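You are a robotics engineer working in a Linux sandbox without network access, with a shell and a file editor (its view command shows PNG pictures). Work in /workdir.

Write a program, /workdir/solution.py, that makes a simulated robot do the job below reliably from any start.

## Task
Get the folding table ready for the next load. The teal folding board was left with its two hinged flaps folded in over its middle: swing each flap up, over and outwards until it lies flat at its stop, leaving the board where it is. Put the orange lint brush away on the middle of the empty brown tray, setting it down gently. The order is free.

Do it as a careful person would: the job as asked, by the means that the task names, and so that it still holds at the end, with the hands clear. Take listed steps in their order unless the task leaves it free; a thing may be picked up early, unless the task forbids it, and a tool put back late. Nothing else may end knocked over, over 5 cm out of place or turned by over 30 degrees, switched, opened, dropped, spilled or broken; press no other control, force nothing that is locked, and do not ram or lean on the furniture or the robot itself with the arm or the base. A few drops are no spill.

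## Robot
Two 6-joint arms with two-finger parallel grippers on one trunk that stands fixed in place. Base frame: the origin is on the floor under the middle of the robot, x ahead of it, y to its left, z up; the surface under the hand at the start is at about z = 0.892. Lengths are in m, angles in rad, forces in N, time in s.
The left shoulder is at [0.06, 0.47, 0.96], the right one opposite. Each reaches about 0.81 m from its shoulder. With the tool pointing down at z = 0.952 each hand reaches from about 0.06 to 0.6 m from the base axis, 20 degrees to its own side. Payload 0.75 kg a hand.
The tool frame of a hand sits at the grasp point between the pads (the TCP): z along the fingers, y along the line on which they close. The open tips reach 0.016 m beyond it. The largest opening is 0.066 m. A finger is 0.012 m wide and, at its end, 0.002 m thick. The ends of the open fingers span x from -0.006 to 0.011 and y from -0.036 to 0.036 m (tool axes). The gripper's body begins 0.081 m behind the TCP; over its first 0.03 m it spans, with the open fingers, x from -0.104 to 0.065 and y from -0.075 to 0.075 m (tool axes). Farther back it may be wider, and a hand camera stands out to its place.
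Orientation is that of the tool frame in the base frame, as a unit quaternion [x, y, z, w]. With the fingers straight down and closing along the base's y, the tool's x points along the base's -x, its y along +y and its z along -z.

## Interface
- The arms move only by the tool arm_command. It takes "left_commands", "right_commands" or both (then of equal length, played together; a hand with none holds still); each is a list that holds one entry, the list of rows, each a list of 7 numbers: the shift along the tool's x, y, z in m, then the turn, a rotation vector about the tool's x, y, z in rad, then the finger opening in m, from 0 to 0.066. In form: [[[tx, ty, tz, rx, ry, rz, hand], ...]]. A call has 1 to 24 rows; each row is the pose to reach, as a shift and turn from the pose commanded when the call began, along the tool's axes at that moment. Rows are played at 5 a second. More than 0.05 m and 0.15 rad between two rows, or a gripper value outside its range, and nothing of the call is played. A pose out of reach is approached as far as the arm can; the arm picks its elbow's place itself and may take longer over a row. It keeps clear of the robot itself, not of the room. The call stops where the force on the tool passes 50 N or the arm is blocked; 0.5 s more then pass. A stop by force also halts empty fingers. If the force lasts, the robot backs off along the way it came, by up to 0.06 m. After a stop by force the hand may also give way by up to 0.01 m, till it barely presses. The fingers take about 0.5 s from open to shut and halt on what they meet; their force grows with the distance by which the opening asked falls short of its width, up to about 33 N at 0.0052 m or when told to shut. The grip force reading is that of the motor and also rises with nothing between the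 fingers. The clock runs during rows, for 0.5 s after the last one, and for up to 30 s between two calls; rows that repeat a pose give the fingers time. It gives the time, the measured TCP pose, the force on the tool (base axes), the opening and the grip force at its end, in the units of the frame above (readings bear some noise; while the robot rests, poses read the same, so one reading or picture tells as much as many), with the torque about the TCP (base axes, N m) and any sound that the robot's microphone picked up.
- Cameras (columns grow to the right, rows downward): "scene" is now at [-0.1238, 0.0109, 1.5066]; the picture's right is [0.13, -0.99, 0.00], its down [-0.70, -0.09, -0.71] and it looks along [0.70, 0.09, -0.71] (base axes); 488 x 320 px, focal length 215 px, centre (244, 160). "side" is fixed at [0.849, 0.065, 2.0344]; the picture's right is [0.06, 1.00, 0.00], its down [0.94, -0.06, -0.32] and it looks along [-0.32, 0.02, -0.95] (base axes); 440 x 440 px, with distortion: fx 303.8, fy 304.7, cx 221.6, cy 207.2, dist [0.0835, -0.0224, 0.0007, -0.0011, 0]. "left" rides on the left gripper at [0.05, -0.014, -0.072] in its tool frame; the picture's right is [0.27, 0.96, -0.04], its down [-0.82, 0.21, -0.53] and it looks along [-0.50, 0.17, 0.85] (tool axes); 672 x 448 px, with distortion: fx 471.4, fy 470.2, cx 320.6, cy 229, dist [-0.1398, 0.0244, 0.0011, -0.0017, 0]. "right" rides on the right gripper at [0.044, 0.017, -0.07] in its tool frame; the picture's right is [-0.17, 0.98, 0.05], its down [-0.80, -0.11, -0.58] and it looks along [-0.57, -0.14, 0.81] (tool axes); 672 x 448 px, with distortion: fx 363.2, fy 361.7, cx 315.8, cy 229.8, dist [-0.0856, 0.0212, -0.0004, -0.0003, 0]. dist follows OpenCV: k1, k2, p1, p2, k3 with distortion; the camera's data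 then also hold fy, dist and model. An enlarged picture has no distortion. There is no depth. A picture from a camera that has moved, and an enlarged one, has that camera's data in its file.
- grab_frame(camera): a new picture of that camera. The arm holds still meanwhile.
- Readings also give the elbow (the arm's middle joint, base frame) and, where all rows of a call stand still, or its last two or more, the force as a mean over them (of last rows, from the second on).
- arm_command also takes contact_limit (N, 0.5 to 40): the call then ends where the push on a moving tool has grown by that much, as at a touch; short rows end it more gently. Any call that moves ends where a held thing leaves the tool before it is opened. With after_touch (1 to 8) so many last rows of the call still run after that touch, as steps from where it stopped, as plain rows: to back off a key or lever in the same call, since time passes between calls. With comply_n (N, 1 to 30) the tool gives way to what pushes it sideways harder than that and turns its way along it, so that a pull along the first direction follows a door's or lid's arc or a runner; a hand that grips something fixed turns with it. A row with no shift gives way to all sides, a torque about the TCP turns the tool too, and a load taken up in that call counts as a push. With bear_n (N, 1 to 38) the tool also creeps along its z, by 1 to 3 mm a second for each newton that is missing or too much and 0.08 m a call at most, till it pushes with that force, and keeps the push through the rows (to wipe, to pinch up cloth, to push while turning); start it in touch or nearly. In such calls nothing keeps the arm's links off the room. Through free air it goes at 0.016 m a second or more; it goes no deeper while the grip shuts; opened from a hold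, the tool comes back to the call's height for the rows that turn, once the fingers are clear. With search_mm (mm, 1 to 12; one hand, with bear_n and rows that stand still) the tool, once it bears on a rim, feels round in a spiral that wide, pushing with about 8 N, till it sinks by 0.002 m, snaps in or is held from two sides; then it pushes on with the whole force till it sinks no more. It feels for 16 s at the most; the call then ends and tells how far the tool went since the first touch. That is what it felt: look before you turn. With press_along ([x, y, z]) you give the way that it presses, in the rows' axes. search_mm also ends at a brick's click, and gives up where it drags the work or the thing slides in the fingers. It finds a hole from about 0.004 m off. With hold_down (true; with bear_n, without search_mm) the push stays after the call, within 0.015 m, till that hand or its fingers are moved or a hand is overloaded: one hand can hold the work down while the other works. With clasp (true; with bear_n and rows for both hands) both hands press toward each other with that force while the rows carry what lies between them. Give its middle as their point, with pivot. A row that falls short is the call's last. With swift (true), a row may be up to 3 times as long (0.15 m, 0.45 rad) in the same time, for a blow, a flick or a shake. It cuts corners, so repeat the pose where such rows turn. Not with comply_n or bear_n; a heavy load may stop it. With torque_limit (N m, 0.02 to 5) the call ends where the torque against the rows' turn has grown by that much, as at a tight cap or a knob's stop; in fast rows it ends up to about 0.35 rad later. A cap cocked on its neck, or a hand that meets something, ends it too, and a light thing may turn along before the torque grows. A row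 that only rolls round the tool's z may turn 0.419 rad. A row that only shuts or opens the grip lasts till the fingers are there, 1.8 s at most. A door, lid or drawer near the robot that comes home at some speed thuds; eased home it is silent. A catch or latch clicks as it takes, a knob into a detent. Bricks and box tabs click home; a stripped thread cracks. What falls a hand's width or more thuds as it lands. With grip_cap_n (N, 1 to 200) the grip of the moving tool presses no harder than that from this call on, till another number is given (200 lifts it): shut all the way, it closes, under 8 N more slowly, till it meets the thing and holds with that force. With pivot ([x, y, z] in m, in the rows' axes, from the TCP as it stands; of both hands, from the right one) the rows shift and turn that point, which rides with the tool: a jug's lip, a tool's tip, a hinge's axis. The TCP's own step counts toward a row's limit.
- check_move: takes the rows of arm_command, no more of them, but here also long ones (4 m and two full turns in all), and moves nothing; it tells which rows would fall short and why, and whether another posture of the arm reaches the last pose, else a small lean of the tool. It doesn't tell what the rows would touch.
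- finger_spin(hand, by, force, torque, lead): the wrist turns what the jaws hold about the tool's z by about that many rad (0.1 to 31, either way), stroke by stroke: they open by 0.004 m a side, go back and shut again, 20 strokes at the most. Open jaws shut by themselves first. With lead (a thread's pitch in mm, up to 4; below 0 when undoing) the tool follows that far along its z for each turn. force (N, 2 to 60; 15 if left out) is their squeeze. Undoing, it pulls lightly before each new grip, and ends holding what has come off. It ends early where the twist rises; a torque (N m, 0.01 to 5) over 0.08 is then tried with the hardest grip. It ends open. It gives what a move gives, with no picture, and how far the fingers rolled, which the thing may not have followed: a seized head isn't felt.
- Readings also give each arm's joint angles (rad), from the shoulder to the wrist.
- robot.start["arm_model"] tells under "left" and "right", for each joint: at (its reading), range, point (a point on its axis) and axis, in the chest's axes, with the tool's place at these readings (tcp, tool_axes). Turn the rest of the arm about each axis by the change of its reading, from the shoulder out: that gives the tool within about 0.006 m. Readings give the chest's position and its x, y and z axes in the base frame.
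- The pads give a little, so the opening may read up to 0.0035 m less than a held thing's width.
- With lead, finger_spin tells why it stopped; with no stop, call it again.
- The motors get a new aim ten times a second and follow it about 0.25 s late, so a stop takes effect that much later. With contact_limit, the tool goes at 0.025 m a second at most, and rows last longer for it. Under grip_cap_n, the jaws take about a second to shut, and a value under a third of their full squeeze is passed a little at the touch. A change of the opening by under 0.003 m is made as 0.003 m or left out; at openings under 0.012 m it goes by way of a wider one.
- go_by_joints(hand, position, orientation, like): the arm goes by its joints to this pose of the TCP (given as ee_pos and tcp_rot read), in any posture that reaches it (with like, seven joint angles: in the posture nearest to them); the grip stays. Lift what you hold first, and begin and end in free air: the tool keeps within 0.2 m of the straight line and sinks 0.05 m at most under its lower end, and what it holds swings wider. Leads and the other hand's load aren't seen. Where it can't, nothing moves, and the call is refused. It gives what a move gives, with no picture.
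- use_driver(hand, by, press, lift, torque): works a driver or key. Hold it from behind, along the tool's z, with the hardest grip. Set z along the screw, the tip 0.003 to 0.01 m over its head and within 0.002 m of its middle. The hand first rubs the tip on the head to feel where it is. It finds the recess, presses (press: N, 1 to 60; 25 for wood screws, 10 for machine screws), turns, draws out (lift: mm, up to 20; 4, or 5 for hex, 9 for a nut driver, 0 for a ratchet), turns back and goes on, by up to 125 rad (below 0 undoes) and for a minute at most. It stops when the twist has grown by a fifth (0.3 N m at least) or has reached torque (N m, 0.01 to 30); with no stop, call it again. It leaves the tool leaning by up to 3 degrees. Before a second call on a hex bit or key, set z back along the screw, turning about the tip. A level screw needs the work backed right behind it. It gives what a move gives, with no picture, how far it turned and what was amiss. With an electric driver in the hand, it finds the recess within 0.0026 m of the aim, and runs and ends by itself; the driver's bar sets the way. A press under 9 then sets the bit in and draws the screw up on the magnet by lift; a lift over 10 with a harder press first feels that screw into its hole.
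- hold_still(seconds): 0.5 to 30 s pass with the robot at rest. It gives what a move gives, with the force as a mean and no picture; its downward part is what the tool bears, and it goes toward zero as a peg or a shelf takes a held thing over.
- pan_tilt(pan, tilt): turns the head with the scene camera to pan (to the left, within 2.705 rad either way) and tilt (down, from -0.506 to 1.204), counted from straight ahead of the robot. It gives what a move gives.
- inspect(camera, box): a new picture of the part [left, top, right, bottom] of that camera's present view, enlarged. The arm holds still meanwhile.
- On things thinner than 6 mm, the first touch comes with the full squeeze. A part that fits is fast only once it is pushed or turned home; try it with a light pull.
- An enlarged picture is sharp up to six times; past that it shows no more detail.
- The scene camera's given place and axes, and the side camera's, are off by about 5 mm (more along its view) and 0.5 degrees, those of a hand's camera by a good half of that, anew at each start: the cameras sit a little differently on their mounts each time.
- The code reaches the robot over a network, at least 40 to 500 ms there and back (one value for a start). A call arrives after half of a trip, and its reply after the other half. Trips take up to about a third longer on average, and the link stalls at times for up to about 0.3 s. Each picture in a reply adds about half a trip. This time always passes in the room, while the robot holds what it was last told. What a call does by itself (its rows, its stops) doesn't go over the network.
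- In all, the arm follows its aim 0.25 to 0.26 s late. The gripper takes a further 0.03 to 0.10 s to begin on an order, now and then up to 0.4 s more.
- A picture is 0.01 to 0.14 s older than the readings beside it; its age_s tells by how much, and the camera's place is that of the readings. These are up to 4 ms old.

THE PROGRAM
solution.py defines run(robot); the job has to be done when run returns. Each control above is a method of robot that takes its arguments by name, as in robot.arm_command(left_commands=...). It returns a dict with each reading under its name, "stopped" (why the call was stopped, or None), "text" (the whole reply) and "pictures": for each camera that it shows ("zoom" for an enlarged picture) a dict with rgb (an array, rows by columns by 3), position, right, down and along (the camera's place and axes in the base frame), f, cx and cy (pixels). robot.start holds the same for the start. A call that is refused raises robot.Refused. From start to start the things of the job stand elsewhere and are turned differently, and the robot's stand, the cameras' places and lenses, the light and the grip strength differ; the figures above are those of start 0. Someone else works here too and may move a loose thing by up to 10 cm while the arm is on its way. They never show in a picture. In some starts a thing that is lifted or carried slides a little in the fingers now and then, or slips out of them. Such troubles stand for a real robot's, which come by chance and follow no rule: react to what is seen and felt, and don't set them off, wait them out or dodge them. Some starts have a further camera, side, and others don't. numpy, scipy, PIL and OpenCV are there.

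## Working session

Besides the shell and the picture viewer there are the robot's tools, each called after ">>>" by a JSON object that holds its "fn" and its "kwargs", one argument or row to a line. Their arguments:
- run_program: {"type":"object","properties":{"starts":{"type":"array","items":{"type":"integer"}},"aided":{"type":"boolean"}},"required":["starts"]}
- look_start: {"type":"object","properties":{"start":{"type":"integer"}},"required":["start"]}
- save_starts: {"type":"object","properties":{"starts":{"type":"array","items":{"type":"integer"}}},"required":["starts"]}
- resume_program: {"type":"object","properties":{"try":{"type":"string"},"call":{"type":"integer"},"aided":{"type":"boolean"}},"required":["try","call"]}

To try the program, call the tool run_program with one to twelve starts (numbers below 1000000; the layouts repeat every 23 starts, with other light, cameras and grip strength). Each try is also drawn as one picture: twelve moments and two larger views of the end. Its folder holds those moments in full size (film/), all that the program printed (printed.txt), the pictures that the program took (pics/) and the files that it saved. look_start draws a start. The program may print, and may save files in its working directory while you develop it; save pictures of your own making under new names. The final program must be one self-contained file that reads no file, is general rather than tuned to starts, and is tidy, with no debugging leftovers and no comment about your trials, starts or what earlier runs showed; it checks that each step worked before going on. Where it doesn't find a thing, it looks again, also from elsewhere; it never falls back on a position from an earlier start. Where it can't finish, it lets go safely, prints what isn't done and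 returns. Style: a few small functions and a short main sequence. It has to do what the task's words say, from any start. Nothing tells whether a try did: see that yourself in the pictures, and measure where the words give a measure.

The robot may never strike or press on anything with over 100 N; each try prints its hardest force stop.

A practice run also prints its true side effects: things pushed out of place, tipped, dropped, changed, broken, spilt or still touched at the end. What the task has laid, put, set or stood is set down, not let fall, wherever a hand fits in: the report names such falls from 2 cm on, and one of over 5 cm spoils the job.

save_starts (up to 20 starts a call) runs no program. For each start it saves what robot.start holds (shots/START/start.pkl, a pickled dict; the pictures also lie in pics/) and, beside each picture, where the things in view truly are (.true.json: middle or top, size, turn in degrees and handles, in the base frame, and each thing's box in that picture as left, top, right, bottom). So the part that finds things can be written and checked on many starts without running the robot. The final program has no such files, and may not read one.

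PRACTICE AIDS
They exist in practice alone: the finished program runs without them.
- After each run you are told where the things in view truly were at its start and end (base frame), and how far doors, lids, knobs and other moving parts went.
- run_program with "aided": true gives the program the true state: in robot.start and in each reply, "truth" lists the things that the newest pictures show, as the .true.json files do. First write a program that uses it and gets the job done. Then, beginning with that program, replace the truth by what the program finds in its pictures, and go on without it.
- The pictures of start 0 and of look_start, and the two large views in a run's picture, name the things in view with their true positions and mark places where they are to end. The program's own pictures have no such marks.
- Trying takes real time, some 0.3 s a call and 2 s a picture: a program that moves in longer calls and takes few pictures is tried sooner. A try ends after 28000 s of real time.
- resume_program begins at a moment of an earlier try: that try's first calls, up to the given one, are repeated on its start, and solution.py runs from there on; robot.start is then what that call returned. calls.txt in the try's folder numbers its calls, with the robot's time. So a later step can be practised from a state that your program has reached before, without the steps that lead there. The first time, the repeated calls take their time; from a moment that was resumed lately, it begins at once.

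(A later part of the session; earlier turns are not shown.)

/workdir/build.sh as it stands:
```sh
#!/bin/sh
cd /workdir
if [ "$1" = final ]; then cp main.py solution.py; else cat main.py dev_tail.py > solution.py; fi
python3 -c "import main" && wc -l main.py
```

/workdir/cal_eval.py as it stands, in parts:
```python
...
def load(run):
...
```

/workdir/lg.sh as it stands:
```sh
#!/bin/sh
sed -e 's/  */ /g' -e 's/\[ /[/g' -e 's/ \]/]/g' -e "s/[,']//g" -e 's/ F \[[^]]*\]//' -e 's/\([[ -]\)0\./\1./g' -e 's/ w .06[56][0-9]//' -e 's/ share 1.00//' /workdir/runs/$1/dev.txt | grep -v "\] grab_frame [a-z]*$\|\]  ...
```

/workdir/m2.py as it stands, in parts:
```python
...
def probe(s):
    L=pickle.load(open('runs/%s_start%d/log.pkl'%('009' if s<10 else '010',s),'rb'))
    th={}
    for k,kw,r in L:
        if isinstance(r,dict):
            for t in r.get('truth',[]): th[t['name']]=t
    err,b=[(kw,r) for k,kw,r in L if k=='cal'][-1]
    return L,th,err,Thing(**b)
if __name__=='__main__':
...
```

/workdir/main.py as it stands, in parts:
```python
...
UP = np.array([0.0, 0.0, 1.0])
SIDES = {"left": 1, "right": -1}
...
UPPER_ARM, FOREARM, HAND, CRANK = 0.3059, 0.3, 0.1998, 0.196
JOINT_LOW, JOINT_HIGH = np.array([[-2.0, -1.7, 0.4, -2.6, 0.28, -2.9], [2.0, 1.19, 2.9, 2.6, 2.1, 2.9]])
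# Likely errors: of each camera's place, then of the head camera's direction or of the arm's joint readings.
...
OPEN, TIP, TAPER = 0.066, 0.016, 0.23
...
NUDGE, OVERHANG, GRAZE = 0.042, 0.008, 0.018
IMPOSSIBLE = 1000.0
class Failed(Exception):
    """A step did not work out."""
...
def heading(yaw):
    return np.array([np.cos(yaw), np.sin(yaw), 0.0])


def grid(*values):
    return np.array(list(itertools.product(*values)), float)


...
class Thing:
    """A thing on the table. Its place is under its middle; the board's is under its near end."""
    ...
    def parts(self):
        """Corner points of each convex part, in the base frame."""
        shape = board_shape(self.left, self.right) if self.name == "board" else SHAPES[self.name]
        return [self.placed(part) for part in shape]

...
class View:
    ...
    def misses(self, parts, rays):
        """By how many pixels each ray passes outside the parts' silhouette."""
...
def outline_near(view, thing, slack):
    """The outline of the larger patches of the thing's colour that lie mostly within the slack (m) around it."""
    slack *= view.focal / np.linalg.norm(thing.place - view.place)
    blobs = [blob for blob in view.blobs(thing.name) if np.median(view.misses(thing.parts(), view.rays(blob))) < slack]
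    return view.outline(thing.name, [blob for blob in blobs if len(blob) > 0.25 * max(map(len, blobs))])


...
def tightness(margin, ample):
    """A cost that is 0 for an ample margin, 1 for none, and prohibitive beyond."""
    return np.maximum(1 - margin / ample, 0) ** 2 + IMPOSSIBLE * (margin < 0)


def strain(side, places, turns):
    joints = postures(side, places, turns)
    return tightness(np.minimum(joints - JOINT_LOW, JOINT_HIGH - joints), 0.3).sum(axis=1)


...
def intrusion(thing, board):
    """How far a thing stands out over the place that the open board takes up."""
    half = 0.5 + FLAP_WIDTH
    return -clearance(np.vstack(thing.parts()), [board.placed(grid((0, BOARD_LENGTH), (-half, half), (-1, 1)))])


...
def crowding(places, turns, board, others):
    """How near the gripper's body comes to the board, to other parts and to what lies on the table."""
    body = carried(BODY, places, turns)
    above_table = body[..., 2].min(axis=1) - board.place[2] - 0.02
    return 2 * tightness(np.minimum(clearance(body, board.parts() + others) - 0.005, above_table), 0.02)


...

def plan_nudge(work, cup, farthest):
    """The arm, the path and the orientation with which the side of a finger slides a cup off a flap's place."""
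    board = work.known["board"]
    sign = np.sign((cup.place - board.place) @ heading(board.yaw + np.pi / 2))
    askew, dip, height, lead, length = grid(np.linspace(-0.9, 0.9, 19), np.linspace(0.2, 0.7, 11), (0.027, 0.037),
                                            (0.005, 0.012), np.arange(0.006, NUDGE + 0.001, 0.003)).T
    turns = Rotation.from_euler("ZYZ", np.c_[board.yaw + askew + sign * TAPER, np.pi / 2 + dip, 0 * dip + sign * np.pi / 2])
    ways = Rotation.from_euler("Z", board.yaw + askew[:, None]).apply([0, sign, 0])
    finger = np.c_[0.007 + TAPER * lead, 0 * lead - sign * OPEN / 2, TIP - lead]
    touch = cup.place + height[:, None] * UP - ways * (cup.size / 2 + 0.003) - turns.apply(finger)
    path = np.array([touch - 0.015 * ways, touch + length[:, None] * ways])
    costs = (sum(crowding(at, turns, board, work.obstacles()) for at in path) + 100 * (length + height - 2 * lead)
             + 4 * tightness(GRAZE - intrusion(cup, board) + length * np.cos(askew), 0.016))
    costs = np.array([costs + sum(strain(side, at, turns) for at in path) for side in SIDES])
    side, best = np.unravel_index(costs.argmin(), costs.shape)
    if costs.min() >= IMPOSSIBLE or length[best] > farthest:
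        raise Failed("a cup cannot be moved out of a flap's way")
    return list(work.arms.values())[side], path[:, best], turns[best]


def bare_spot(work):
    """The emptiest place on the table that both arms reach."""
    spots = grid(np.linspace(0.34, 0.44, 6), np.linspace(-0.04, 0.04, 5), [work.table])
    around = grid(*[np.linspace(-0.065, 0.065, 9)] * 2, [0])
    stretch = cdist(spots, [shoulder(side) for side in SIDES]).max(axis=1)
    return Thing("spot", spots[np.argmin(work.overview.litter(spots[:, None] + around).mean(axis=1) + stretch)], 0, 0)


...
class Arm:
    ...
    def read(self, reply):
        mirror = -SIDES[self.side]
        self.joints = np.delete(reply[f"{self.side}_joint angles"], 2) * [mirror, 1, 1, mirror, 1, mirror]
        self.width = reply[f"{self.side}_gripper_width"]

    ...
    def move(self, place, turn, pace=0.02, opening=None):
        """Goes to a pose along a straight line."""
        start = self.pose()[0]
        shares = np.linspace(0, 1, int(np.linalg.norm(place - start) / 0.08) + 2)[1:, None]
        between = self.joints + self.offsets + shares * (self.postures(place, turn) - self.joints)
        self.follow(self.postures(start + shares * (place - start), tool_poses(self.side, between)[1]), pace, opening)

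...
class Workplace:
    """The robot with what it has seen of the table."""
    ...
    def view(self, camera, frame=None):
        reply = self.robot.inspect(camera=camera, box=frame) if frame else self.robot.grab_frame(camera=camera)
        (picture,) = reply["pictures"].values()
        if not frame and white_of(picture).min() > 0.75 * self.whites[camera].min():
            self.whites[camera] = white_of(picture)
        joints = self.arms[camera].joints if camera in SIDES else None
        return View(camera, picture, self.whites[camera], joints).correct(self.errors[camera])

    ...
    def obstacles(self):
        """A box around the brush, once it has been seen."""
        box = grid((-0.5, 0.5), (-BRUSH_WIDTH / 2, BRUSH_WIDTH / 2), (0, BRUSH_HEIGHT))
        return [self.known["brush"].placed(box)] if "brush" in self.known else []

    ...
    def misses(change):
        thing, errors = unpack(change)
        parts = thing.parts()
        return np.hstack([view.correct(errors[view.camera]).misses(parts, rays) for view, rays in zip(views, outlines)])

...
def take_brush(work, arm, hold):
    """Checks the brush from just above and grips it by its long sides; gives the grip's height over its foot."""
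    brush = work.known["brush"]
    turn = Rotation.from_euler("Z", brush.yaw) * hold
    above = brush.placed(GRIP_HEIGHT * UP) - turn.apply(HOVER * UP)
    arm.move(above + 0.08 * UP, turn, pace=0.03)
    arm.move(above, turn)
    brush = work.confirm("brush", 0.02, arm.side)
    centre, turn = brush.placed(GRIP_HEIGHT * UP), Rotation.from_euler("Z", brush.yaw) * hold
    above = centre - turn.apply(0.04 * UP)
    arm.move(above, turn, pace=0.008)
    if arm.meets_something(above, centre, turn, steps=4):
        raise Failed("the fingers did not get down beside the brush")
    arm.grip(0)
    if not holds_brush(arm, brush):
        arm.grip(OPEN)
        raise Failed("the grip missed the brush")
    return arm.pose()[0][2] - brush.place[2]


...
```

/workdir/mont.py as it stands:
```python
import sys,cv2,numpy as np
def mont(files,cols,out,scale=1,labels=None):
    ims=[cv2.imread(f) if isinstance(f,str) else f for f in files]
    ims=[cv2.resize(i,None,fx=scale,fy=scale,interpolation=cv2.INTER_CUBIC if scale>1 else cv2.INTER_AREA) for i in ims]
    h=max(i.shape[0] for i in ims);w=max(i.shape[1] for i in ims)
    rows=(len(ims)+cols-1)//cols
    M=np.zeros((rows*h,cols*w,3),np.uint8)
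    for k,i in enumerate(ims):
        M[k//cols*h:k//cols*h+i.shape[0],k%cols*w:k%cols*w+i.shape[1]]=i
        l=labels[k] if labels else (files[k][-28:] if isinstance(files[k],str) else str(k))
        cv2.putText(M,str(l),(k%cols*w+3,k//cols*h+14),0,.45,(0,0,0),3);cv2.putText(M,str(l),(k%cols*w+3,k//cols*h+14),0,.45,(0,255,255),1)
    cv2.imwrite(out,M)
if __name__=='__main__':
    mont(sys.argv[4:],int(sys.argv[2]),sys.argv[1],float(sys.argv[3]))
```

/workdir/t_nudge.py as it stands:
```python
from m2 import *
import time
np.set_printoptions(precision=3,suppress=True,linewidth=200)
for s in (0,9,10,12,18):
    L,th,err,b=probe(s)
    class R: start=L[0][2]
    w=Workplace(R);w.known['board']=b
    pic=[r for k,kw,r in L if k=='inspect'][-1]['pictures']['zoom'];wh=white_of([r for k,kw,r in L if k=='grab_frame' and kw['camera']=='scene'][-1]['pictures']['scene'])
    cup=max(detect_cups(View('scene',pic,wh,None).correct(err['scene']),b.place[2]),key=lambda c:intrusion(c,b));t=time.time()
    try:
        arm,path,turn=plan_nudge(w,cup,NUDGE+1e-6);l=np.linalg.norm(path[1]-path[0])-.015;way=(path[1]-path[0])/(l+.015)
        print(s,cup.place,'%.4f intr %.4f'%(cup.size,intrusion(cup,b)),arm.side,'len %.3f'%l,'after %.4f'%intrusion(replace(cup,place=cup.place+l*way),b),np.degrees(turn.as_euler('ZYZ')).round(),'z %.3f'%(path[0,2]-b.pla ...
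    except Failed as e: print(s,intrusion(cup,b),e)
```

```bash
cd /workdir && python3 - <<'E'
s=open('m2.py').read()
s=s.replace("    return L,th,err,Thing(**b)","    p=L[0][2]['pictures']['scene'];A=np.array([p['right'],p['down'],p['along']]);err['scene']=np.r_[A@err['scene'][:3],A@err['scene'][3:]]\n    return L,th,err,Thing(**b)")
open('m2.py','w').write(s)
E
python3 t_nudge.py; time python3 t_plan2.py s | cut -c1-170
```

```text
0 [0.745 0.152 0.891] 0.0505 intr 0.0169 left len 0.012 after 0.0050 [ -7. 119. -90.] z 0.058 [[-0.482  1.045  0.572  0.619  0.572 -2.292]] 0.6s
9 [ 0.723 -0.128  0.876] 0.0491 intr 0.0330 right len 0.033 after 0.0077 [ 25. 122. -90.] z 0.057 [[ 0.495  1.064  0.56  -0.111  0.5   -1.441]] 0.5s
10 0.036066306757358516 a cup cannot be moved out of a flap's way
12 0.0091593400902771 a cup cannot be moved out of a flap's way
18 [ 0.667 -0.086  0.802] 0.0477 intr 0.0170 right len 0.015 after 0.0056 [ 24. 130. -90.] z 0.055 [[ 0.632  1.086  0.69  -0.32   0.528 -1.157]] 0.4s
 0 y=0.37 PLAN swing right l+1/0/se:4.6 l+1/0/sE:5.8 l+1/0/ss:7.2 l+1/93/ss:0.2 l-1/93/ss:0.6 -> left 16 yaw [-29.  34.] dip [46. 46.] 14.9s
 0 y=0.37 PLAN swing left l-1/0/se:4.5 l-1/0/ee:5.2 l-1/0/ss:5.4 l-1/0/eE:5.4 l-1/0/sE:4.9 -> left 18 yaw [ 52. -23.] dip [34. 46.] 19.4s
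 1 y=0.10 PLAN swing right l+1/93/ss:1.0 l-1/93/ss:1.4 -> left 7 yaw [-80. -52.] dip [40. 40.] 8.2s
 1 y=0.10 PLAN swing right r-1/0/ee:3.3 r+1/0/ee:3.4 r+1/0/EE:6.0 r-1/0/EE:7.2 r-1/0/ss:8.5 -> right 12 yaw [17. 17.] dip [29. 46.] 7.4s
 1 y=0.10 PLAN swing left l+1/0/ee:6.3 l-1/0/ee:6.7 l-1/0/eE:7.4 l+1/0/eE:7.6 l-1/93/ee:2.4 -> left 18 yaw [-6. 11.] dip [34. 46.] 10.7s
 2 y=0.16 PLAN swing right l+1/93/ss:0.4 l+1/0/sE:7.4 l-1/93/ss:0.6 l+1/0/se:9.6 l-1/0/se:64.7 -> left 7 yaw [-86. -63.] dip [46. 52.] 9.2s
 2 y=0.16 PLAN swing right r+1/0/ee:6.2 l+1/0/EE:6.3 r-1/0/ee:6.4 l+1/0/ee:8.5 r+1/0/EE:11.0 -> right 12 yaw [29. 29.] dip [23. 46.] 7.8s
 2 y=0.16 PLAN swing left l+1/0/eE:6.2 l+1/0/ee:7.1 l+1/0/sE:7.8 l+1/93/ee:1.0 l-1/93/ee:1.3 -> left 18 yaw [17. 17.] dip [40. 52.] 19.8s
 3 y=-0.40 PLAN swing right r+1/0/se:3.6 r+1/0/sE:3.6 r-1/0/se:5.7 r-1/0/sE:5.3 r+1/93/ss:0.1 -> right 16 yaw [-40.  17.] dip [52. 46.] 17.7s
 3 y=-0.40 PLAN swing left r-1/0/se:4.3 r-1/0/ee:5.1 r-1/0/sE:4.0 r-1/0/eE:4.7 r-1/0/ss:5.6 -> right 18 yaw [69. -6.] dip [40. 52.] 18.9s
 4 y=0.02 PLAN swing right l-1/93/ss:1.0 l+1/93/ss:1.2 -> left 7 yaw [-34. -34.] dip [46. 34.] 8.6s
 4 y=0.02 PLAN swing right r-1/0/ee:3.0 r+1/0/ee:3.6 r-1/0/EE:5.0 r+1/0/EE:5.6 -> right 12 yaw [-0.  0.] dip [29. 46.] 8.3s
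 4 y=0.02 PLAN swing left l-1/0/ee:5.9 l+1/0/ee:7.4 l-1/0/eE:8.8 l-1/93/ee:1.7 l+1/0/eE:9.7 -> left 18 yaw [-11.  -6.] dip [40. 52.] 21.2s
 5 y=0.36 PLAN swing right l+1/0/sE:4.6 l+1/0/se:5.6 l+1/93/ss:0.2 l+1/0/eE:7.9 l-1/93/ss:0.6 -> left 16 yaw [-23.  11.] dip [52. 52.] 17.1s
 5 y=0.36 PLAN swing left l-1/0/eE:5.7 l+1/0/eE:5.8 l-1/0/sE:5.9 l-1/0/ss:7.1 l+1/0/sE:6.2 -> left 18 yaw [29. 29.] dip [34. 52.] 19.3s
 6 y=-0.32 PLAN swing right r+1/0/ss:5.1 r+1/0/se:4.6 r-1/0/se:5.5 r+1/93/ss:0.2 r-1/93/ss:0.2 -> right 16 yaw [-46.  34.] dip [46. 46.] 18.9s
 6 y=-0.32 PLAN swing left r-1/0/sE:6.1 r-1/0/eE:6.7 r-1/0/ee:7.8 r-1/0/se:7.2 r-1/93/ss:0.4 -> right 18 yaw [74.  0.] dip [40. 52.] 19.4s
 7 y=0.10 PLAN swing right l+1/93/ss:0.3 l-1/93/ss:0.4 l+1/0/sE:8.2 l+1/0/se:11.0 l-1/0/se:62.5 -> left 7 yaw [-86. -63.] dip [46. 52.] 9.2s
 7 y=0.10 PLAN swing right r-1/0/ee:2.4 r+1/0/ee:2.5 r-1/0/EE:3.2 r+1/0/EE:3.2 l+1/0/EE:7.3 -> right 12 yaw [6. 6.] dip [29. 46.] 9.6s
 7 y=0.10 PLAN swing left l+1/0/ee:5.3 l+1/0/eE:5.5 l-1/0/eE:6.4 l-1/0/ee:7.1 l+1/0/se:7.2 -> left 18 yaw [17. 11.] dip [40. 52.] 23.4s
 8 y=0.10 PLAN swing right l+1/93/ss:0.5 l-1/93/ss:0.6 -> left 7 yaw [-74. -52.] dip [40. 40.] 7.9s
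 8 y=0.10 PLAN swing right r+1/0/ee:3.2 r-1/0/ee:3.3 r+1/0/EE:5.3 r-1/0/EE:5.5 r+1/0/ss:11.7 -> right 12 yaw [17. 17.] dip [23. 46.] 7.3s
 8 y=0.10 PLAN swing left l+1/0/ee:4.7 l-1/0/ee:5.5 l+1/0/eE:5.6 l-1/0/eE:5.7 l-1/93/ee:1.3 -> left 18 yaw [ 0. 17.] dip [34. 46.] 17.2s
 9 y=0.09 PLAN swing right l+1/93/ss:0.4 l-1/93/ss:0.4 r+1/0/ee:10.4 r+1/0/eE:10.8 l-1/93/ee:4.2 -> left 7 yaw [-40. -40.] dip [46. 40.] 17.0s
 9 y=0.09 PLAN swing right r+1/0/ee:2.1 r-1/0/ee:2.2 r-1/0/EE:2.6 r+1/0/EE:2.6 r+1/0/ss:7.3 -> right 12 yaw [ 6. 11.] dip [ 6. 46.] 8.1s
 9 y=0.09 PLAN swing left l-1/0/ee:3.8 l+1/0/ee:4.8 l-1/0/eE:4.3 l+1/0/eE:5.2 l-1/0/es:6.3 -> left 18 yaw [6. 6.] dip [34. 52.] 27.0s
10 y=0.15 PLAN swing right l+1/93/ss:0.2 l-1/93/ss:0.4 l+1/0/sE:7.6 l+1/0/se:11.1 l-1/93/ee:8.4 -> left 7 yaw [-86. -63.] dip [52. 52.] 10.9s
10 y=0.15 PLAN swing right r-1/0/ee:4.2 r+1/0/ee:4.3 r+1/0/EE:6.5 l+1/0/EE:6.9 r-1/0/EE:8.3 -> right 12 yaw [23. 23.] dip [23. 46.] 6.7s
10 y=0.15 PLAN swing left l+1/0/ee:6.8 l+1/0/eE:6.4 l-1/0/eE:7.4 l-1/0/ee:8.5 l+1/93/ee:0.9 -> left 18 yaw [17. 17.] dip [40. 52.] 19.1s
11 y=0.12 PLAN swing right l+1/93/ss:0.4 l-1/93/ss:0.4 l+1/0/sE:14.3 l-1/0/sE:81.7 -> left 7 yaw [-86. -52.] dip [40. 46.] 8.9s
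11 y=0.12 PLAN swing right r+1/0/ee:2.5 r-1/0/ee:2.8 r+1/0/EE:3.6 r-1/0/EE:6.8 l+1/0/EE:13.6 -> right 12 yaw [17. 17.] dip [11. 46.] 9.0s
11 y=0.12 PLAN swing left l-1/0/eE:5.8 l-1/0/ee:8.0 l+1/0/eE:7.6 l-1/0/sE:7.9 l-1/93/ee:1.3 -> left 18 yaw [6. 0.] dip [40. 52.] 23.1s
12 y=0.18 PLAN swing right l+1/0/se:5.4 l+1/0/sE:6.0 l+1/93/ss:0.7 l-1/93/ss:1.4 l-1/0/se:59.7 -> left 16 yaw [-86.  -6.] dip [40. 46.] 8.8s
12 y=0.18 PLAN swing left l+1/0/ee:5.3 l+1/0/se:4.8 l+1/0/sE:6.6 l+1/0/eE:7.1 l-1/93/ss:0.7 -> left 18 yaw [ 0. 23.] dip [40. 46.] 18.0s
13 y=0.37 PLAN swing right l+1/0/se:3.1 l+1/0/sE:3.8 l+1/0/ss:5.6 l+1/93/ss:0.2 l-1/93/ss:0.6 -> left 16 yaw [-29.  17.] dip [46. 46.] 11.0s
13 y=0.37 PLAN swing left l-1/0/se:4.2 l-1/0/ee:4.9 l-1/0/ss:5.5 l-1/0/eE:5.2 l-1/0/sE:4.7 -> left 18 yaw [ 52. -23.] dip [34. 46.] 20.9s
14 y=0.06 PLAN swing right l+1/93/ss:0.5 l-1/93/ss:0.7 -> left 7 yaw [-86. -52.] dip [40. 46.] 7.8s
14 y=0.06 PLAN swing right r-1/0/ee:3.0 r+1/0/ee:3.2 r+1/0/EE:3.7 r-1/0/EE:3.8 -> right 12 yaw [ 6. 11.] dip [29. 52.] 7.8s
14 y=0.06 PLAN swing left l+1/0/eE:6.6 l-1/0/eE:6.6 l+1/0/ee:7.4 l-1/0/ee:8.0 l-1/93/ee:1.5 -> left 18 yaw [-6.  0.] dip [34. 52.] 18.0s
15 y=0.13 PLAN swing right l+1/0/sE:5.7 l+1/93/ss:0.2 l-1/93/ss:0.3 l+1/0/se:8.4 l-1/93/ee:5.6 -> left 16 yaw [-34. -23.] dip [52. 46.] 12.5s
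15 y=0.13 PLAN swing left l-1/0/ee:4.7 l+1/0/ee:4.9 l-1/0/eE:4.7 l+1/0/eE:4.9 l-1/0/se:5.6 -> left 18 yaw [6. 6.] dip [34. 52.] 26.3s
16 y=0.13 PLAN swing right l+1/93/ss:1.2 l+1/0/se:8.6 l+1/0/sE:9.0 l-1/93/ss:2.5 l-1/0/se:66.3 -> left 7 yaw [-86. -80.] dip [40. 46.] 10.8s
16 y=0.13 PLAN swing right r-1/0/ee:3.0 r+1/0/ee:3.4 r+1/0/EE:5.6 r-1/0/EE:6.0 l+1/0/ee:6.0 -> right 12 yaw [23. 17.] dip [34. 46.] 10.0s
16 y=0.13 PLAN swing left l+1/0/ee:5.9 l+1/0/se:6.1 l+1/0/eE:7.7 l+1/0/sE:7.9 l+1/93/ss:2.1 -> left 18 yaw [-0. 17.] dip [40. 46.] 9.5s
17 y=0.06 PLAN swing right l+1/93/ss:1.0 l-1/93/ss:1.0 -> left 7 yaw [-63. -57.] dip [34. 34.] 4.0s
17 y=0.06 PLAN swing right r-1/0/ee:2.4 r+1/0/ee:2.7 r+1/0/EE:3.6 r-1/0/EE:3.8 r-1/0/ss:9.5 -> right 12 yaw [6. 6.] dip [29. 46.] 3.9s
17 y=0.06 PLAN swing left l-1/0/ee:6.2 l+1/0/ee:8.5 l-1/0/es:8.7 l-1/93/ee:2.0 l+1/0/es:11.1 -> left 18 yaw [-11.   0.] dip [40. 52.] 8.0s
18 y=0.13 PLAN swing right l+1/93/ss:0.3 l-1/93/ss:0.5 l+1/0/se:14.2 l+1/0/sE:17.4 l-1/0/se:56.7 -> left 7 yaw [-86. -63.] dip [46. 52.] 9.8s
18 y=0.13 PLAN swing right r-1/0/ee:2.9 r+1/0/ee:3.0 r-1/0/EE:12.0 r+1/0/EE:12.0 l+1/0/ee:13.4 -> right 12 yaw [17. 11.] dip [23. 46.] 6.1s
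18 y=0.13 PLAN swing left l+1/0/ee:6.8 l+1/0/eE:6.9 l-1/0/ee:8.2 l-1/0/eE:7.7 l+1/93/ee:1.0 -> left 18 yaw [11. 29.] dip [40. 52.] 9.6s
19 y=0.11 PLAN swing right l-1/93/ss:0.8 l+1/93/ss:0.8 -> left 7 yaw [-40. -34.] dip [46. 40.] 4.4s
19 y=0.11 PLAN swing right r+1/0/ee:3.4 r-1/0/ee:3.7 r+1/0/EE:6.0 r-1/0/EE:9.2 r-1/0/ss:12.0 -> right 12 yaw [17. 11.] dip [17. 46.] 3.6s
19 y=0.11 PLAN swing left l-1/0/ee:5.3 l-1/0/eE:6.0 l+1/0/ee:6.9 l+1/0/eE:7.8 l-1/0/es:8.0 -> left 18 yaw [-6.  0.] dip [40. 52.] 9.5s
real	3m9.044s
user	6m5.855s
sys	0m0.646s
```

```bash
cd /workdir && cat > ed.py <<'E'
class Ed:
    def __init__(s,f='main.py'): s.f=f;s.s=open(f).read()
    def rep(s,a,b,n=1):
        assert s.s.count(a)==n,(s.s.count(a),a)
        s.s=s.s.replace(a,b)
    def cut(s,a,b,new):
        i=s.s.index(a);j=s.s.index(b,i+1);s.s=s.s[:i]+new+s.s[j:]
    def save(s): open(s.f,'w').write(s.s)
E
python3 - <<'E'
from ed import Ed
e=Ed()
e.rep("[[-2.0, -1.7, 0.4, -2.6, 0.28, -2.9], [2.0, 1.19,","[[-2.0, -1.7, 0.4, -2.6, 0.2, -2.9], [2.0, 1.21,")
e.cut("def plan_nudge","def bare_spot",'''def plan_nudge(work, cup, farthest):
    """The arm, the path and the orientation with which the side of the shut fingers slides a cup off a flap's place."""
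    board = work.known["board"]
    sign = np.sign((cup.place - board.place) @ heading(board.yaw + np.pi / 2))
    askew, dip, height, lead = grid(np.linspace(-0.8, 0.8, 33), np.linspace(0.35, 0.85, 26), (0.03, 0.038, 0.046),
                                    np.linspace(-0.008, 0.012, 11)).T
    turns = Rotation.from_euler("ZY", np.c_[board.yaw + askew, np.pi / 2 + dip]) * Rotation.from_euler("Z", sign * np.pi / 2)
    outward = np.cos(askew - sign * TAPER)
    length = np.minimum((intrusion(cup, board) - OVERHANG / 2) / outward, farthest)
    touch = cup.place + height[:, None] * UP - turns.apply([0.6 * cup.size + 0.007, 0, TIP] - lead[:, None] * UP)
    path = np.array([touch - turns.apply([0.015, 0, 0]), touch + length[:, None] * turns.apply([1, 0, 0])])
    costs = (sum(crowding(at, turns, board, work.obstacles()) for at in path) + 100 * (length + height - 6 * lead)
             + 4 * tightness(GRAZE - intrusion(cup, board) + length * outward, 0.014))
    costs = np.array([costs + sum(strain(side, at, turns) for at in path) for side in SIDES])
    side, best = np.unravel_index(costs.argmin(), costs.shape)
    if costs.min() >= IMPOSSIBLE or farthest < 0.005:
        raise Failed("the cup cannot be slid farther aside")
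    return list(work.arms.values())[side], path[:, best], turns[best]


''')
e.rep("turn, pace=0.03)\n    arm.move(start - turn.apply(0.05","turn, pace=0.03, opening=0.002)\n    arm.move(start - turn.apply(0.05")
e.save()
E
./build.sh; python3 t_nudge.py
```

```text
858 main.py
0 [0.745 0.152 0.891] 0.0505 intr 0.0169 left len 0.013 after 0.0040 [ -5. 125. -90.] z 0.048 [[-0.493  1.057  0.519  0.518  0.714 -2.219]] 1.4s
9 [ 0.723 -0.128  0.876] 0.0491 intr 0.0330 right len 0.039 after -0.0011 [ 27. 128. -90.] z 0.040 [[ 0.476  1.021  0.635 -0.018  0.585 -1.548]] 1.3s
10 [ 0.725 -0.055  0.808] 0.0484 intr 0.0361 right len 0.042 after 0.0014 [ 34. 120. -90.] z 0.054 [[ 0.536  1.21   0.518  0.137  0.377 -1.727]] 1.4s
12 [ 0.699 -0.013  0.821] 0.0489 intr 0.0092 right len 0.009 after 0.0026 [ 45. 120. -90.] z 0.053 [[ 0.617  1.208  0.482  0.341  0.439 -1.966]] 1.2s
18 [ 0.667 -0.086  0.802] 0.0477 intr 0.0170 right len 0.018 after 0.0014 [ 29. 135. -90.] z 0.033 [[ 0.608  1.039  0.814 -0.15   0.516 -1.366]] 1.0s
```

```bash
cd /workdir && sed -i 's/opening=0.002)/opening=0)/' main.py && ./build.sh
```

```text
858 main.py
```

>>> {"fn": "run_program", "kwargs": {
  "starts": [0,9,10,12,18],
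  "aided": true
}}

```text
start 0: the program ran to its end; ended at 271 s after 127 calls; force stops 0; side effects: none; picture: runs/012_start0/film.png
truly, at the start (base frame, m): folding board right flap middle [0.839, 0.339, 0.948], turned to 140.8 degrees (shut 0.0, open 160.0); folding board left flap middle [0.837, 0.404, 0.931], turned to 160.0 degrees (shut 0.0, open 160.0); lint brush middle [0.512, 0.216, 0.911], turned -95.0 degrees; amenity tray middle [0.409, -0.02, 0.899], turned 145.0 degrees; sock pair middle [0.435, 0.536, 0.901]; sock pair middle [0.436, 0.688, 0.901]; laundry token middle [0.64, -0.359, 0.897], turned 103.0 degrees
truly, at the end (base frame, m): folding board right flap middle [0.844, 0.233, 0.895], turned to -0.0 degrees (shut 0.0, open 160.0); folding board left flap middle [0.84, 0.524, 0.895], turned to -0.0 degrees (shut 0.0, open 160.0); lint brush middle [0.409, -0.025, 0.916], turned 145.0 degrees; amenity tray middle [0.41, -0.023, 0.899], turned 145.0 degrees; sock pair middle [0.423, 0.534, 0.901]; sock pair middle [0.436, 0.688, 0.901]
truly, parts that move: folding board right flap turns from 0 (shut) to 160 (open) degrees: 140.8 at the start, -0 to 140.8 on the way, -0 at the end; folding board left flap turns from 0 (shut) to 160 (open) degrees: 160 at the start, -0 to 160 on the way, -0 at the end
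Trouble: the grip missed the brush.
   [113] t=243.8 arm_command ['heard: thud']

start 9: the program ran to its end; ended at 640 s after 408 calls; force stops 0; side effects: none; picture: runs/012_start9/film.png
truly, at the start (base frame, m): folding board right flap middle [0.829, 0.035, 0.934], turned to 140.8 degrees (shut 0.0, open 160.0); folding board left flap middle [0.833, 0.105, 0.916], turned to 160.0 degrees (shut 0.0, open 160.0); lint brush middle [0.371, -0.16, 0.892], turned 8.0 degrees; amenity tray middle [0.367, -0.339, 0.881], turned -96.0 degrees; sock pair middle [0.445, 0.262, 0.883]; room key card middle [0.566, -0.214, 0.874], turned -89.0 degrees; room key card middle [0.556, -0.375, 0.874], turned -128.0 degrees; sock pair middle [0.457, 0.412, 0.883]
truly, at the end (base frame, m): folding board right flap middle [0.832, -0.077, 0.878], turned to -0.0 degrees (shut 0.0, open 160.0); folding board left flap middle [0.849, 0.232, 0.878], turned to -0.0 degrees (shut 0.0, open 160.0); lint brush middle [0.374, -0.338, 0.896], turned 84.0 degrees; amenity tray middle [0.369, -0.339, 0.881], turned -96.0 degrees; sock pair middle [0.457, 0.412, 0.883]; sock pair middle [0.431, 0.26, 0.883]
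truly, parts that move: folding board right flap turns from 0 (shut) to 160 (open) degrees: 140.8 at the start, -0 to 140.8 on the way, -0 at the end; folding board left flap turns from 0 (shut) to 160 (open) degrees: 160 at the start, -0 to 160 on the way, -0 at the end; spray bottle trigger turns from 0 (shut) to 20 (open) degrees: -0 at the start, -0 to -0 on the way, -0 at the end
Trouble: the brush is no longer where it was.
   [100] t=150.0 arm_command ['stopped in row 1 (right hand): the held thing left the tool; the commanded pose is now the measured one']
Trouble: the right arm fell short (stopped in row 1 (right hand): the held thing left the tool; the commanded pose is now the measured one).
   [242] t=395.9 arm_command ['heard: thud']
   [260] t=453.8 arm_command ['heard: thud']
Not done: the lint brush is not on the middle of the tray.

start 10: the program ran to its end; ended at 247 s after 113 calls; force stops 0; side effects: none; picture: runs/012_start10/film.png
truly, at the start (base frame, m): folding board right flap middle [0.822, 0.11, 0.865], turned to 140.8 degrees (shut 0.0, open 160.0); folding board left flap middle [0.822, 0.175, 0.848], turned to 160.0 degrees (shut 0.0, open 160.0); lint brush middle [0.423, 0.089, 0.826], turned 39.0 degrees; amenity tray middle [0.466, -0.192, 0.815], turned 10.0 degrees; sock pair middle [0.457, 0.3, 0.817]; room key card middle [0.644, -0.167, 0.809], turned -100.0 degrees; sock pair middle [0.46, 0.439, 0.817]; room key card middle [0.65, -0.267, 0.809], turned -107.0 degrees; dosing cup middle [0.729, -0.051, 0.842], turned 145.0 degrees
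truly, at the end (base frame, m): folding board right flap middle [0.827, 0.003, 0.812], turned to -0.0 degrees (shut 0.0, open 160.0); folding board left flap middle [0.825, 0.293, 0.812], turned to -0.0 degrees (shut 0.0, open 160.0); lint brush middle [0.472, -0.191, 0.83], turned 10.0 degrees; amenity tray middle [0.466, -0.192, 0.815], turned 10.0 degrees
truly, parts that move: folding board right flap turns from 0 (shut) to 160 (open) degrees: 140.8 at the start, -0 to 140.8 on the way, -0 at the end; folding board left flap turns from 0 (shut) to 160 (open) degrees: 160 at the start, -0 to 160 on the way, -0 at the end
   [86] t=180.3 arm_command ['heard: thud']
   [105] t=239.0 arm_command ['heard: thud']

start 12: the program ran to its end; ended at 246 s after 109 calls; force stops 0; side effects: none; picture: runs/012_start12/film.png
truly, at the start (base frame, m): folding board right flap middle [0.765, 0.163, 0.871], turned to 140.8 degrees (shut 0.0, open 160.0); folding board left flap middle [0.76, 0.222, 0.856], turned to 160.0 degrees (shut 0.0, open 160.0); lint brush middle [0.408, 0.037, 0.837], turned -159.0 degrees; amenity tray middle [0.369, -0.138, 0.827], turned -80.0 degrees; sock pair middle [0.385, 0.323, 0.829]; sock pair middle [0.378, 0.463, 0.829]; room key card middle [0.553, -0.253, 0.821], turned -20.0 degrees; room key card middle [0.615, -0.123, 0.821], turned -57.0 degrees
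truly, at the end (base frame, m): folding board right flap middle [0.775, 0.068, 0.824], turned to -0.0 degrees (shut 0.0, open 160.0); folding board left flap middle [0.755, 0.329, 0.824], turned to -0.0 degrees (shut 0.0, open 160.0); lint brush middle [0.378, -0.136, 0.84], turned 102.0 degrees; amenity tray middle [0.372, -0.136, 0.827], turned -80.0 degrees; sock pair middle [0.378, 0.463, 0.829]; sock pair middle [0.375, 0.321, 0.829]
truly, parts that move: folding board right flap turns from 0 (shut) to 160 (open) degrees: 140.8 at the start, -0 to 140.8 on the way, -0 at the end; folding board left flap turns from 0 (shut) to 160 (open) degrees: 160 at the start, -0 to 160 on the way, -0 at the end
   [82] t=177.6 arm_command ['heard: thud']
   [101] t=238.5 arm_command ['heard: thud']

start 18: the program ran to its end; ended at 260 s after 112 calls; force stops 0; side effects: none; picture: runs/012_start18/film.png
truly, at the start (base frame, m): folding board right flap middle [0.81, 0.075, 0.858], turned to 140.8 degrees (shut 0.0, open 160.0); folding board left flap middle [0.814, 0.139, 0.841], turned to 160.0 degrees (shut 0.0, open 160.0); lint brush middle [0.508, -0.003, 0.82], turned 177.0 degrees; amenity tray middle [0.368, -0.271, 0.809], turned 68.0 degrees; sock pair middle [0.463, 0.284, 0.811]; room key card middle [0.542, -0.144, 0.803], turned -164.0 degrees; sock pair middle [0.475, 0.42, 0.811]; dosing cup middle [0.672, -0.095, 0.833], turned 56.0 degrees; room key card middle [0.651, -0.3, 0.803], turned -115.0 degrees; laundry token middle [0.587, -0.4, 0.807], turned 179.0 degrees
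truly, at the end (base frame, m): folding board right flap middle [0.809, -0.03, 0.806], turned to -0.0 degrees (shut 0.0, open 160.0); folding board left flap middle [0.826, 0.255, 0.806], turned to -0.0 degrees (shut 0.0, open 160.0); lint brush middle [0.371, -0.272, 0.824], turned -112.0 degrees; amenity tray middle [0.368, -0.271, 0.809], turned 68.0 degrees
truly, parts that move: folding board right flap turns from 0 (shut) to 160 (open) degrees: 140.8 at the start, -0 to 140.8 on the way, -0 at the end; folding board left flap turns from 0 (shut) to 160 (open) degrees: 160 at the start, -0 to 160 on the way, -0 at the end
   [85] t=189.0 arm_command ['heard: thud']
   [104] t=250.6 arm_command ['heard: thud']
```

```bash
cd /workdir && for s in 0 9 10 12 18; do echo "== $s"; ./lg.sh 012_start$s | grep "ROOM\|PLAN nudge" | cut -c1-200;  grep -o "('dosing'[^)]*)" runs/012_start$s/dev.txt | sed -n '1p;$p' | paste - -; done; ./lg.sh 012_start0 | sed -n '/^CAL/,/missed/p' | cut -c1-200; echo; ./lg.sh 012_start9 | grep "CAL\|match tray\|match brush\|PLAN grasp\|Trouble\|lint" | cut -c1-230 | head -70
```

```text
== 0
PLAN nudge cup [.7466 .1518 .8899] yaw .0 size .0491 intr .0151 left [.7503 .2032 .9382] [.7468 .1773 .9382] len .011 [-8. 125. -90.] [[-.4765 1.0538 .5296 .4538 .677 -2.1351]]
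ROOM False cup [.7466 .1518 .8899] yaw .0 size .0491 intr .0151
ROOM True cup [.748 .1295 .8899] yaw .0 size .0503 intr -.0064
('dosing', ([0.738, 0.156, 0.93], 114.0, 0)	('dosing', ([0.74, 0.133, 0.93], 121.0, 0)
== 9
PLAN nudge cup [.7252 -.1276 .8756] yaw .0 size .0493 intr .0335 right [.6993 -.0829 .924] [.7236 -.1317 .924] len .040 [26. 126. -90.] [[.4741 1.002 .668 -.0194 .5309 -1.5469]]
ROOM False cup [.7252 -.1276 .8756] yaw .0 size .0493 intr .0335
ROOM True cup [.7547 -.1616 .8756] yaw .0 size .0492 intr .0006
('dosing', ([0.716, -0.135, 0.908], 122.0, 0)	('dosing', ([0.745, -0.17, 0.908], 128.0, 0)
== 10
PLAN nudge cup [.7247 -.0555 .8079] yaw .0 size .0481 intr .0363 right [.6847 -.0211 .8619] [.7167 -.0683 .8619] len .042 [34. 120. -90.] [[.5355 1.2067 .5255 .1431 .3728 -1.7347]]
ROOM False cup [.7247 -.0555 .8079] yaw .0 size .0481 intr .0363
ROOM True cup [.7542 -.0847 .8079] yaw .0 size .0468 intr .0064
('dosing', ([0.729, -0.051, 0.842], 145.0, 0)	('dosing', ([0.761, -0.084, 0.842], 155.0, 0)
== 12
PLAN nudge cup [.6965 -.0118 .8209] yaw .0 size .0492 intr .0104 right [.6525 .0164 .8716] [.672 -.0014 .8716] len .011 [48. 118. -90.] [[.6013 1.2069 .516 .5405 .4014 -2.1851]]
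ROOM False cup [.6965 -.0118 .8209] yaw .0 size .0492 intr .0104
ROOM True cup [.7108 -.021 .8209] yaw .0 size .0491 intr .0001
('dosing', ([0.703, -0.014, 0.851], 136.0, 0)	('dosing', ([0.716, -0.022, 0.851], 139.0, 0)
== 18
PLAN nudge cup [.6686 -.0865 .8011] yaw .0 size .0470 intr .0164 right [.6419 -.0439 .834] [.6575 -.0722 .834] len .017 [29. 135. -90.] [[.6074 1.0457 .8053 -.1464 .5171 -1.3702]]
ROOM False cup [.6686 -.0865 .8011] yaw .0 size .0470 intr .0164
ROOM True cup [.6856 -.1004 .8011] yaw .0 size .0466 intr .0030
('dosing', ([0.672, -0.095, 0.833], 56.0, 0)	('dosing', ([0.689, -0.109, 0.833], 63.0, 0)
CAL board [.592 .3722 .8899] yaw .8 size .1682 flaps 159.9 140.8 cost 29.3 share .99 {scene: array([1.9 -4.8 .1 -6.8 3.7 13.1]) left: array([-.3 .6 .8 -8.  -1.1 3.4 23.1 -43.3 29.]) right: array([1.9 
 match tray [.416 -.022 .8899] yaw -35.0 size .2192 cost 2.3
 match tray [.4161 -.0223 .8899] yaw -35.0 size .2200 cost 4.8 share .98
 match brush [.5271 .2159 .8899] yaw 85.0 size .1238 cost 1.9
 match brush [.52 .2147 .8899] yaw 84.9 size .1306 cost 8.0 share .97
PLAN grasp tray [.4161 -.0223 .8899] .13 left [3.1416 . 2.8416]
 [31] t=64 l [.522 .232 1.054] err [-.9 1.1 .8]
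 [32] t=66 l [.522 .232 .974] err [.5 -.5 .7] (lint ([.516 .244 .911] -95.0 0))
 [33] grab_frame left (lint ([.52 .273 .911] -95.0 0))
 match brush [.5231 .2144 .8899] yaw 84.9 size .1314 cost 85.5 share .68
 [34] t=68 l [.524 .226 .955] err [-.1 -.4 1.2] (lint ([.523 .305 .911] -95.0 0))
 [35] t=69 l [.524 .223 .946] err [-.2 .2 .5]
 [36] t=70 l [.524 .22 .936] err [. .9 1.3]
 [37] t=71 l [.523 .217 .926] err [-.4 -. -.]
 [38] t=72 l [.523 .214 .917] err [.5 1.9 .9]
Trouble: the grip missed the brush.

 [1] t=3 l [.233 .169 1.242] err [-2.7 5.2 3.9] (right (140.8 [.827 -.012])) (left (160.0 [.836 .164])) (lint ([.371 -.16 .892] 8.0 0)) (amenity ([.367 -.339 .881] -96.0 0))
CAL board [.5641 .0945 .8756] yaw -2.1 size .1772 flaps 158.4 140.5 cost 139.7 share .91 {scene: array([5.  -4.6 3.7 5.2 -4.1 -13.8]) left: array([.3 2.  -.  23.4 -5.8 .7 -35.9 11.4 47.3]) right: array([2.5 3.1 -.5 -1.6 1.1 -.4 25
 match tray [.3785 -.3359 .8756] yaw 84.6 size .2040 cost .4
 match tray [.3791 -.3362 .8756] yaw 84.8 size .2040 cost 5.7 share .98
 match brush [.3821 -.156 .8756] yaw 9.4 size .1177 cost .8
 match brush [.3807 -.1571 .8756] yaw 9.2 size .1185 cost 3.5
PLAN grasp tray [.3791 -.3362 .8756] .00 right [-. . 3.1416]
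 [32] t=60 r [.381 -.157 .96] err [-1.1 1. 2.3] (lint ([.423 -.186 .892] 8.0 0))
 [33] grab_frame right (lint ([.424 -.187 .892] 8.0 0))
 match brush [.4306 -.1826 .8756] yaw 9.1 size .1189 cost 11.6
Trouble: the brush is no longer where it was.
 [34] t=63 r [.336 -.199 1.095] err [1. 1.4 -.1] (lint ([.435 -.193 .892] 8.0 0))
 match tray [.3785 -.3359 .8756] yaw 84.6 size .2043 cost .3
 match tray [.3791 -.3362 .8756] yaw 84.8 size .2040 cost 5.6 share .98
 match brush [.4469 -.1873 .8756] yaw 8.9 size .1163 cost 1.0
 match brush [.4453 -.1888 .8756] yaw 8.7 size .1185 cost 2.2
PLAN grasp tray [.3791 -.3362 .8756] .00 right [-. . 3.1416]
 match brush [.442 -.1887 .8756] yaw 8.7 size .1198 cost 1.4
 [50] t=83 r [.442 -.188 .935] err [-.7 .7 -5.] w .0443 (lint ([.435 -.192 .892] 8.0 0)) (lint ([.434 -.191 .923] 8.0 1))
 [52] t=89 r [.379 -.336 .935] err [-.4 -. -1.7] w .0443 (lint ([.403 -.267 .922] 46.0 1)) (lint ([.371 -.341 .926] 84.0 1))
 match tray [.3783 -.3359 .8756] yaw 84.6 size .2027 cost 6.3 share .93
 match tray [.379 -.3362 .8756] yaw 84.8 size .2041 cost 75.2 share .86
 [55] t=92 r [.379 -.336 .906] err [-. -.6 -.9] w .0443 (lint ([.371 -.342 .897] 84.0 1))
 [56] t=94 r [.379 -.336 .902] err [1.3 -.8 1.9] w .0443 (lint ([.372 -.342 .896] 84.0 0))
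 match tray [.3787 -.3359 .8756] yaw 84.6 size .2041 cost .3
 match tray [.3791 -.3362 .8756] yaw 84.8 size .2040 cost 5.5 share .98
 match brush [.3918 -.3431 .8756] yaw 84.7 size .1156 cost 1.0
 match brush [.3941 -.3346 .8756] yaw 84.7 size .1048 cost 90.8 share .76
PLAN grasp tray [.3791 -.3362 .8756] .00 right [-. . 3.1416]
 match brush [.3807 -.3376 .8797] yaw 84.8 size .1198 cost 2.4
 [75] t=119 r [.381 -.337 .935] err [-.4 .1 -2.5] w .0443 (lint ([.373 -.342 .896] 84.0 0)) (lint ([.373 -.341 .926] 84.0 0))
 [76] t=120 r [.379 -.336 .935] err [-.1 .8 -1.8] w .0443 (lint ([.371 -.34 .927] 84.0 0))
 [77] grab_frame scene (lint ([.371 -.339 .927] 84.0 0))
 match tray [.3785 -.336 .8756] yaw 84.6 size .2031 cost 2.1 share .98
 match tray [.379 -.3362 .8756] yaw 84.8 size .2041 cost 60.9 share .88
 [79] t=123 r [.379 -.336 .905] err [-.2 .4 -1.5] w .0443 (lint ([.371 -.34 .897] 84.0 0))
 [80] t=124 r [.379 -.336 .901] err [1.1 1.3 2.] w .0443 (lint ([.372 -.339 .896] 84.0 0))
 [84] t=131 r [.33 -.357 1.007] err [.5 -.1 -1.7] (lint ([.373 -.339 .896] 84.0 0))
 match tray [.3788 -.3359 .8756] yaw 84.7 size .2040 cost .3
 match tray [.3792 -.3362 .8756] yaw 84.8 size .2040 cost 5.6 share .98
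 match brush [.3884 -.3387 .8797] yaw 84.8 size .1155 cost 1.2
 match brush [.391 -.3302 .8797] yaw 84.9 size .1041 cost 90.0 share .77
PLAN grasp tray [.3792 -.3362 .8756] .00 right [-. . 3.1416]
 match brush [.3808 -.3351 .8797] yaw 85.0 size .1195 cost 2.5
 [99] t=149 r [.382 -.334 .935] err [.4 -.3 -2.4] w .0357 (lint ([.374 -.339 .896] 84.0 0)) (lint ([.375 -.335 .896] 84.0 0))
Trouble: the right arm fell short (stopped in row 1 (right hand): the held thing left the tool; the commanded pose is now the measured one).
 match tray [.3789 -.3361 .8756] yaw 84.6 size .2037 cost 1.0 share .99
 match tray [.3795 -.3363 .8756] yaw 84.8 size .2039 cost 5.6 share .97
 match brush [.3906 -.3343 .8797] yaw 85.2 size .1153 cost 1.6
 match brush [.3933 -.326 .8797] yaw 85.1 size .1044 cost 90.3 share .76
PLAN grasp tray [.3795 -.3363 .8756] .00 right [-. . 3.1416]
 match brush [.3834 -.3312 .8797] yaw 85.3 size .1199 cost 2.1
 [116] t=172 r [.385 -.332 .935] err [1.6 . -1.1] w .0443 (lint ([.377 -.335 .896] 84.0 0)) (lint ([.378 -.335 .926] 84.0 0))
 [117] t=172 r [.379 -.336 .935] err [1.3 .1 -2.3] w .0443 (lint ([.373 -.339 .926] 84.0 1))
 match tray [.379 -.3361 .8756] yaw 84.7 size .2031 cost 1.5 share .98
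 match tray [.3794 -.3363 .8756] yaw 84.8 size .2041 cost 64.5 share .87
 [120] t=176 r [.379 -.336 .906] err [.2 -.7 .4] w .0443 (lint ([.372 -.34 .899] 83.0 0))
 [121] t=177 r [.379 -.336 .902] err [1.1 -.7 1.4] w .0443 (lint ([.372 -.34 .896] 83.0 0))
 [122] t=178 r [.379 -.336 .898] err [1.8 -.4 6.1] w .0443 (lint ([.373 -.339 .896] 83.0 0)) (amenity ([.368 -.339 .881] -96.0 0))
 match tray [.3792 -.336 .8756] yaw 84.7 size .2039 cost .4
 match tray [.3795 -.3363 .8756] yaw 84.8 size .2040 cost 5.5 share .98
 match brush [.389 -.3388 .8797] yaw 84.4 size .1152 cost 1.1
 match brush [.3916 -.3304 .8797] yaw 84.3 size .1044 cost 91.0 share .76
PLAN grasp tray [.3795 -.3363 .8756] .00 right [-. . 3.1416]
 match brush [.3816 -.3352 .8797] yaw 84.3 size .1202 cost 2.1
 [140] t=201 r [.383 -.334 .935] err [. -.2 -3.6] w .0443 (lint ([.375 -.339 .896] 83.0 0)) (lint ([.375 -.339 .924] 83.0 0))
 [141] t=202 r [.38 -.336 .935] err [.1 1.1 -3.8] w .0443 (lint ([.371 -.34 .924] 84.0 1))
 [142] grab_frame scene (lint ([.37 -.34 .924] 84.0 1))
 match tray [.3791 -.3361 .8756] yaw 84.7 size .2028 cost 4.5 share .95
 match tray [.3796 -.3363 .8756] yaw 84.8 size .2041 cost 54.7 share .85
```

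```bash
cd /workdir && cat > rv.py <<'E'
"""replay helpers: all (View, match result) of a run"""
import pickle,sys,cv2,numpy as np
from main import *
from mont import mont
def views(run):
    L=pickle.load(open('runs/%s/log.pkl'%run,'rb'))
    class R: start=L[0][2]
    w=Workplace(R);n=0;V={};M={};T={};last={}
    for k,kw,r in L:
        if k in('arm_command','grab_frame','inspect','go_by_joints','pan_tilt','hold_still'):
            n+=1
            for t in r.get('truth',[]): last[t['name']]=t
        if k=='cal': w.errors=kw
        if k=='match': M.setdefault(n,[]).append((Thing(**kw[3]),Thing(**r)))
        if k in('grab_frame','inspect'):
            setattr(R,k,staticmethod(lambda **kw:r));V[n]=w.view(kw['camera'],kw.get('box'));V[n].zoom=k=='inspect';V[n].rgb=list(r['pictures'].values())[0]['rgb'];T[n]=dict(last)
        elif k in('arm_command','go_by_joints'):
            for a in w.arms.values(): a.read(r)
    return V,M,T
def draw(v,thing,slack=0.05):
    im=v.rgb[:,:,::-1].copy()
    try: rays=outline_near(v,thing,slack)
    except Failed: return im
    px=cv2.projectPoints(np.c_[rays,np.ones(len(rays))],np.zeros(3),np.zeros(3),v.lens,v.distortion)[0][:,0]
    for p,m in zip(px,v.misses(thing.parts(),rays)): cv2.circle(im,tuple(np.int32(p).tolist()),2,(0,160,0) if abs(m)<1 else (0,200,255) if abs(m)<3 else (255,0,255),-1)
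    return im
if __name__=='__main__':
    ims=[];lab=[]
    for a in sys.argv[3:]:
        run,ns=a.split(':');V,M,T=views(run)
        for n in ns.split(','):
            m=n.endswith('m');n=int(n.rstrip('m'));v=V[n]
            ims.append(draw(v,M[n][-1][1]) if n in M else v.rgb[:,:,::-1]);lab.append(run[4:]+':%d'%n)
            if m: ims.append(np.uint8(np.dstack([v.masks['robot']|v.masks['board'],v.masks['tray']|v.masks['board'],v.masks['brush']]))*255);lab.append('')
    mont(ims,int(sys.argv[2]),'v/p.png',float(sys.argv[1]),lab)
E
grep -B1 "match brush.*share 0.7" runs/012_start9/dev.txt | head -2 | cut -c1-60; python3 rv.py 0.7 4 012_start0:33m 012_start9:65m,8,10,12,16
```

```text
   [65] inspect scene
   match brush [ 0.3941 -0.3346  0.8756] yaw 84.7 size 0.104Traceback (most recent call last):
  File "/workdir/rv.py", line 32, in <module>
    m=n.endswith('m');n=int(n.rstrip('m'));v=V[n]
                                             ~^^^
KeyError: 8
```

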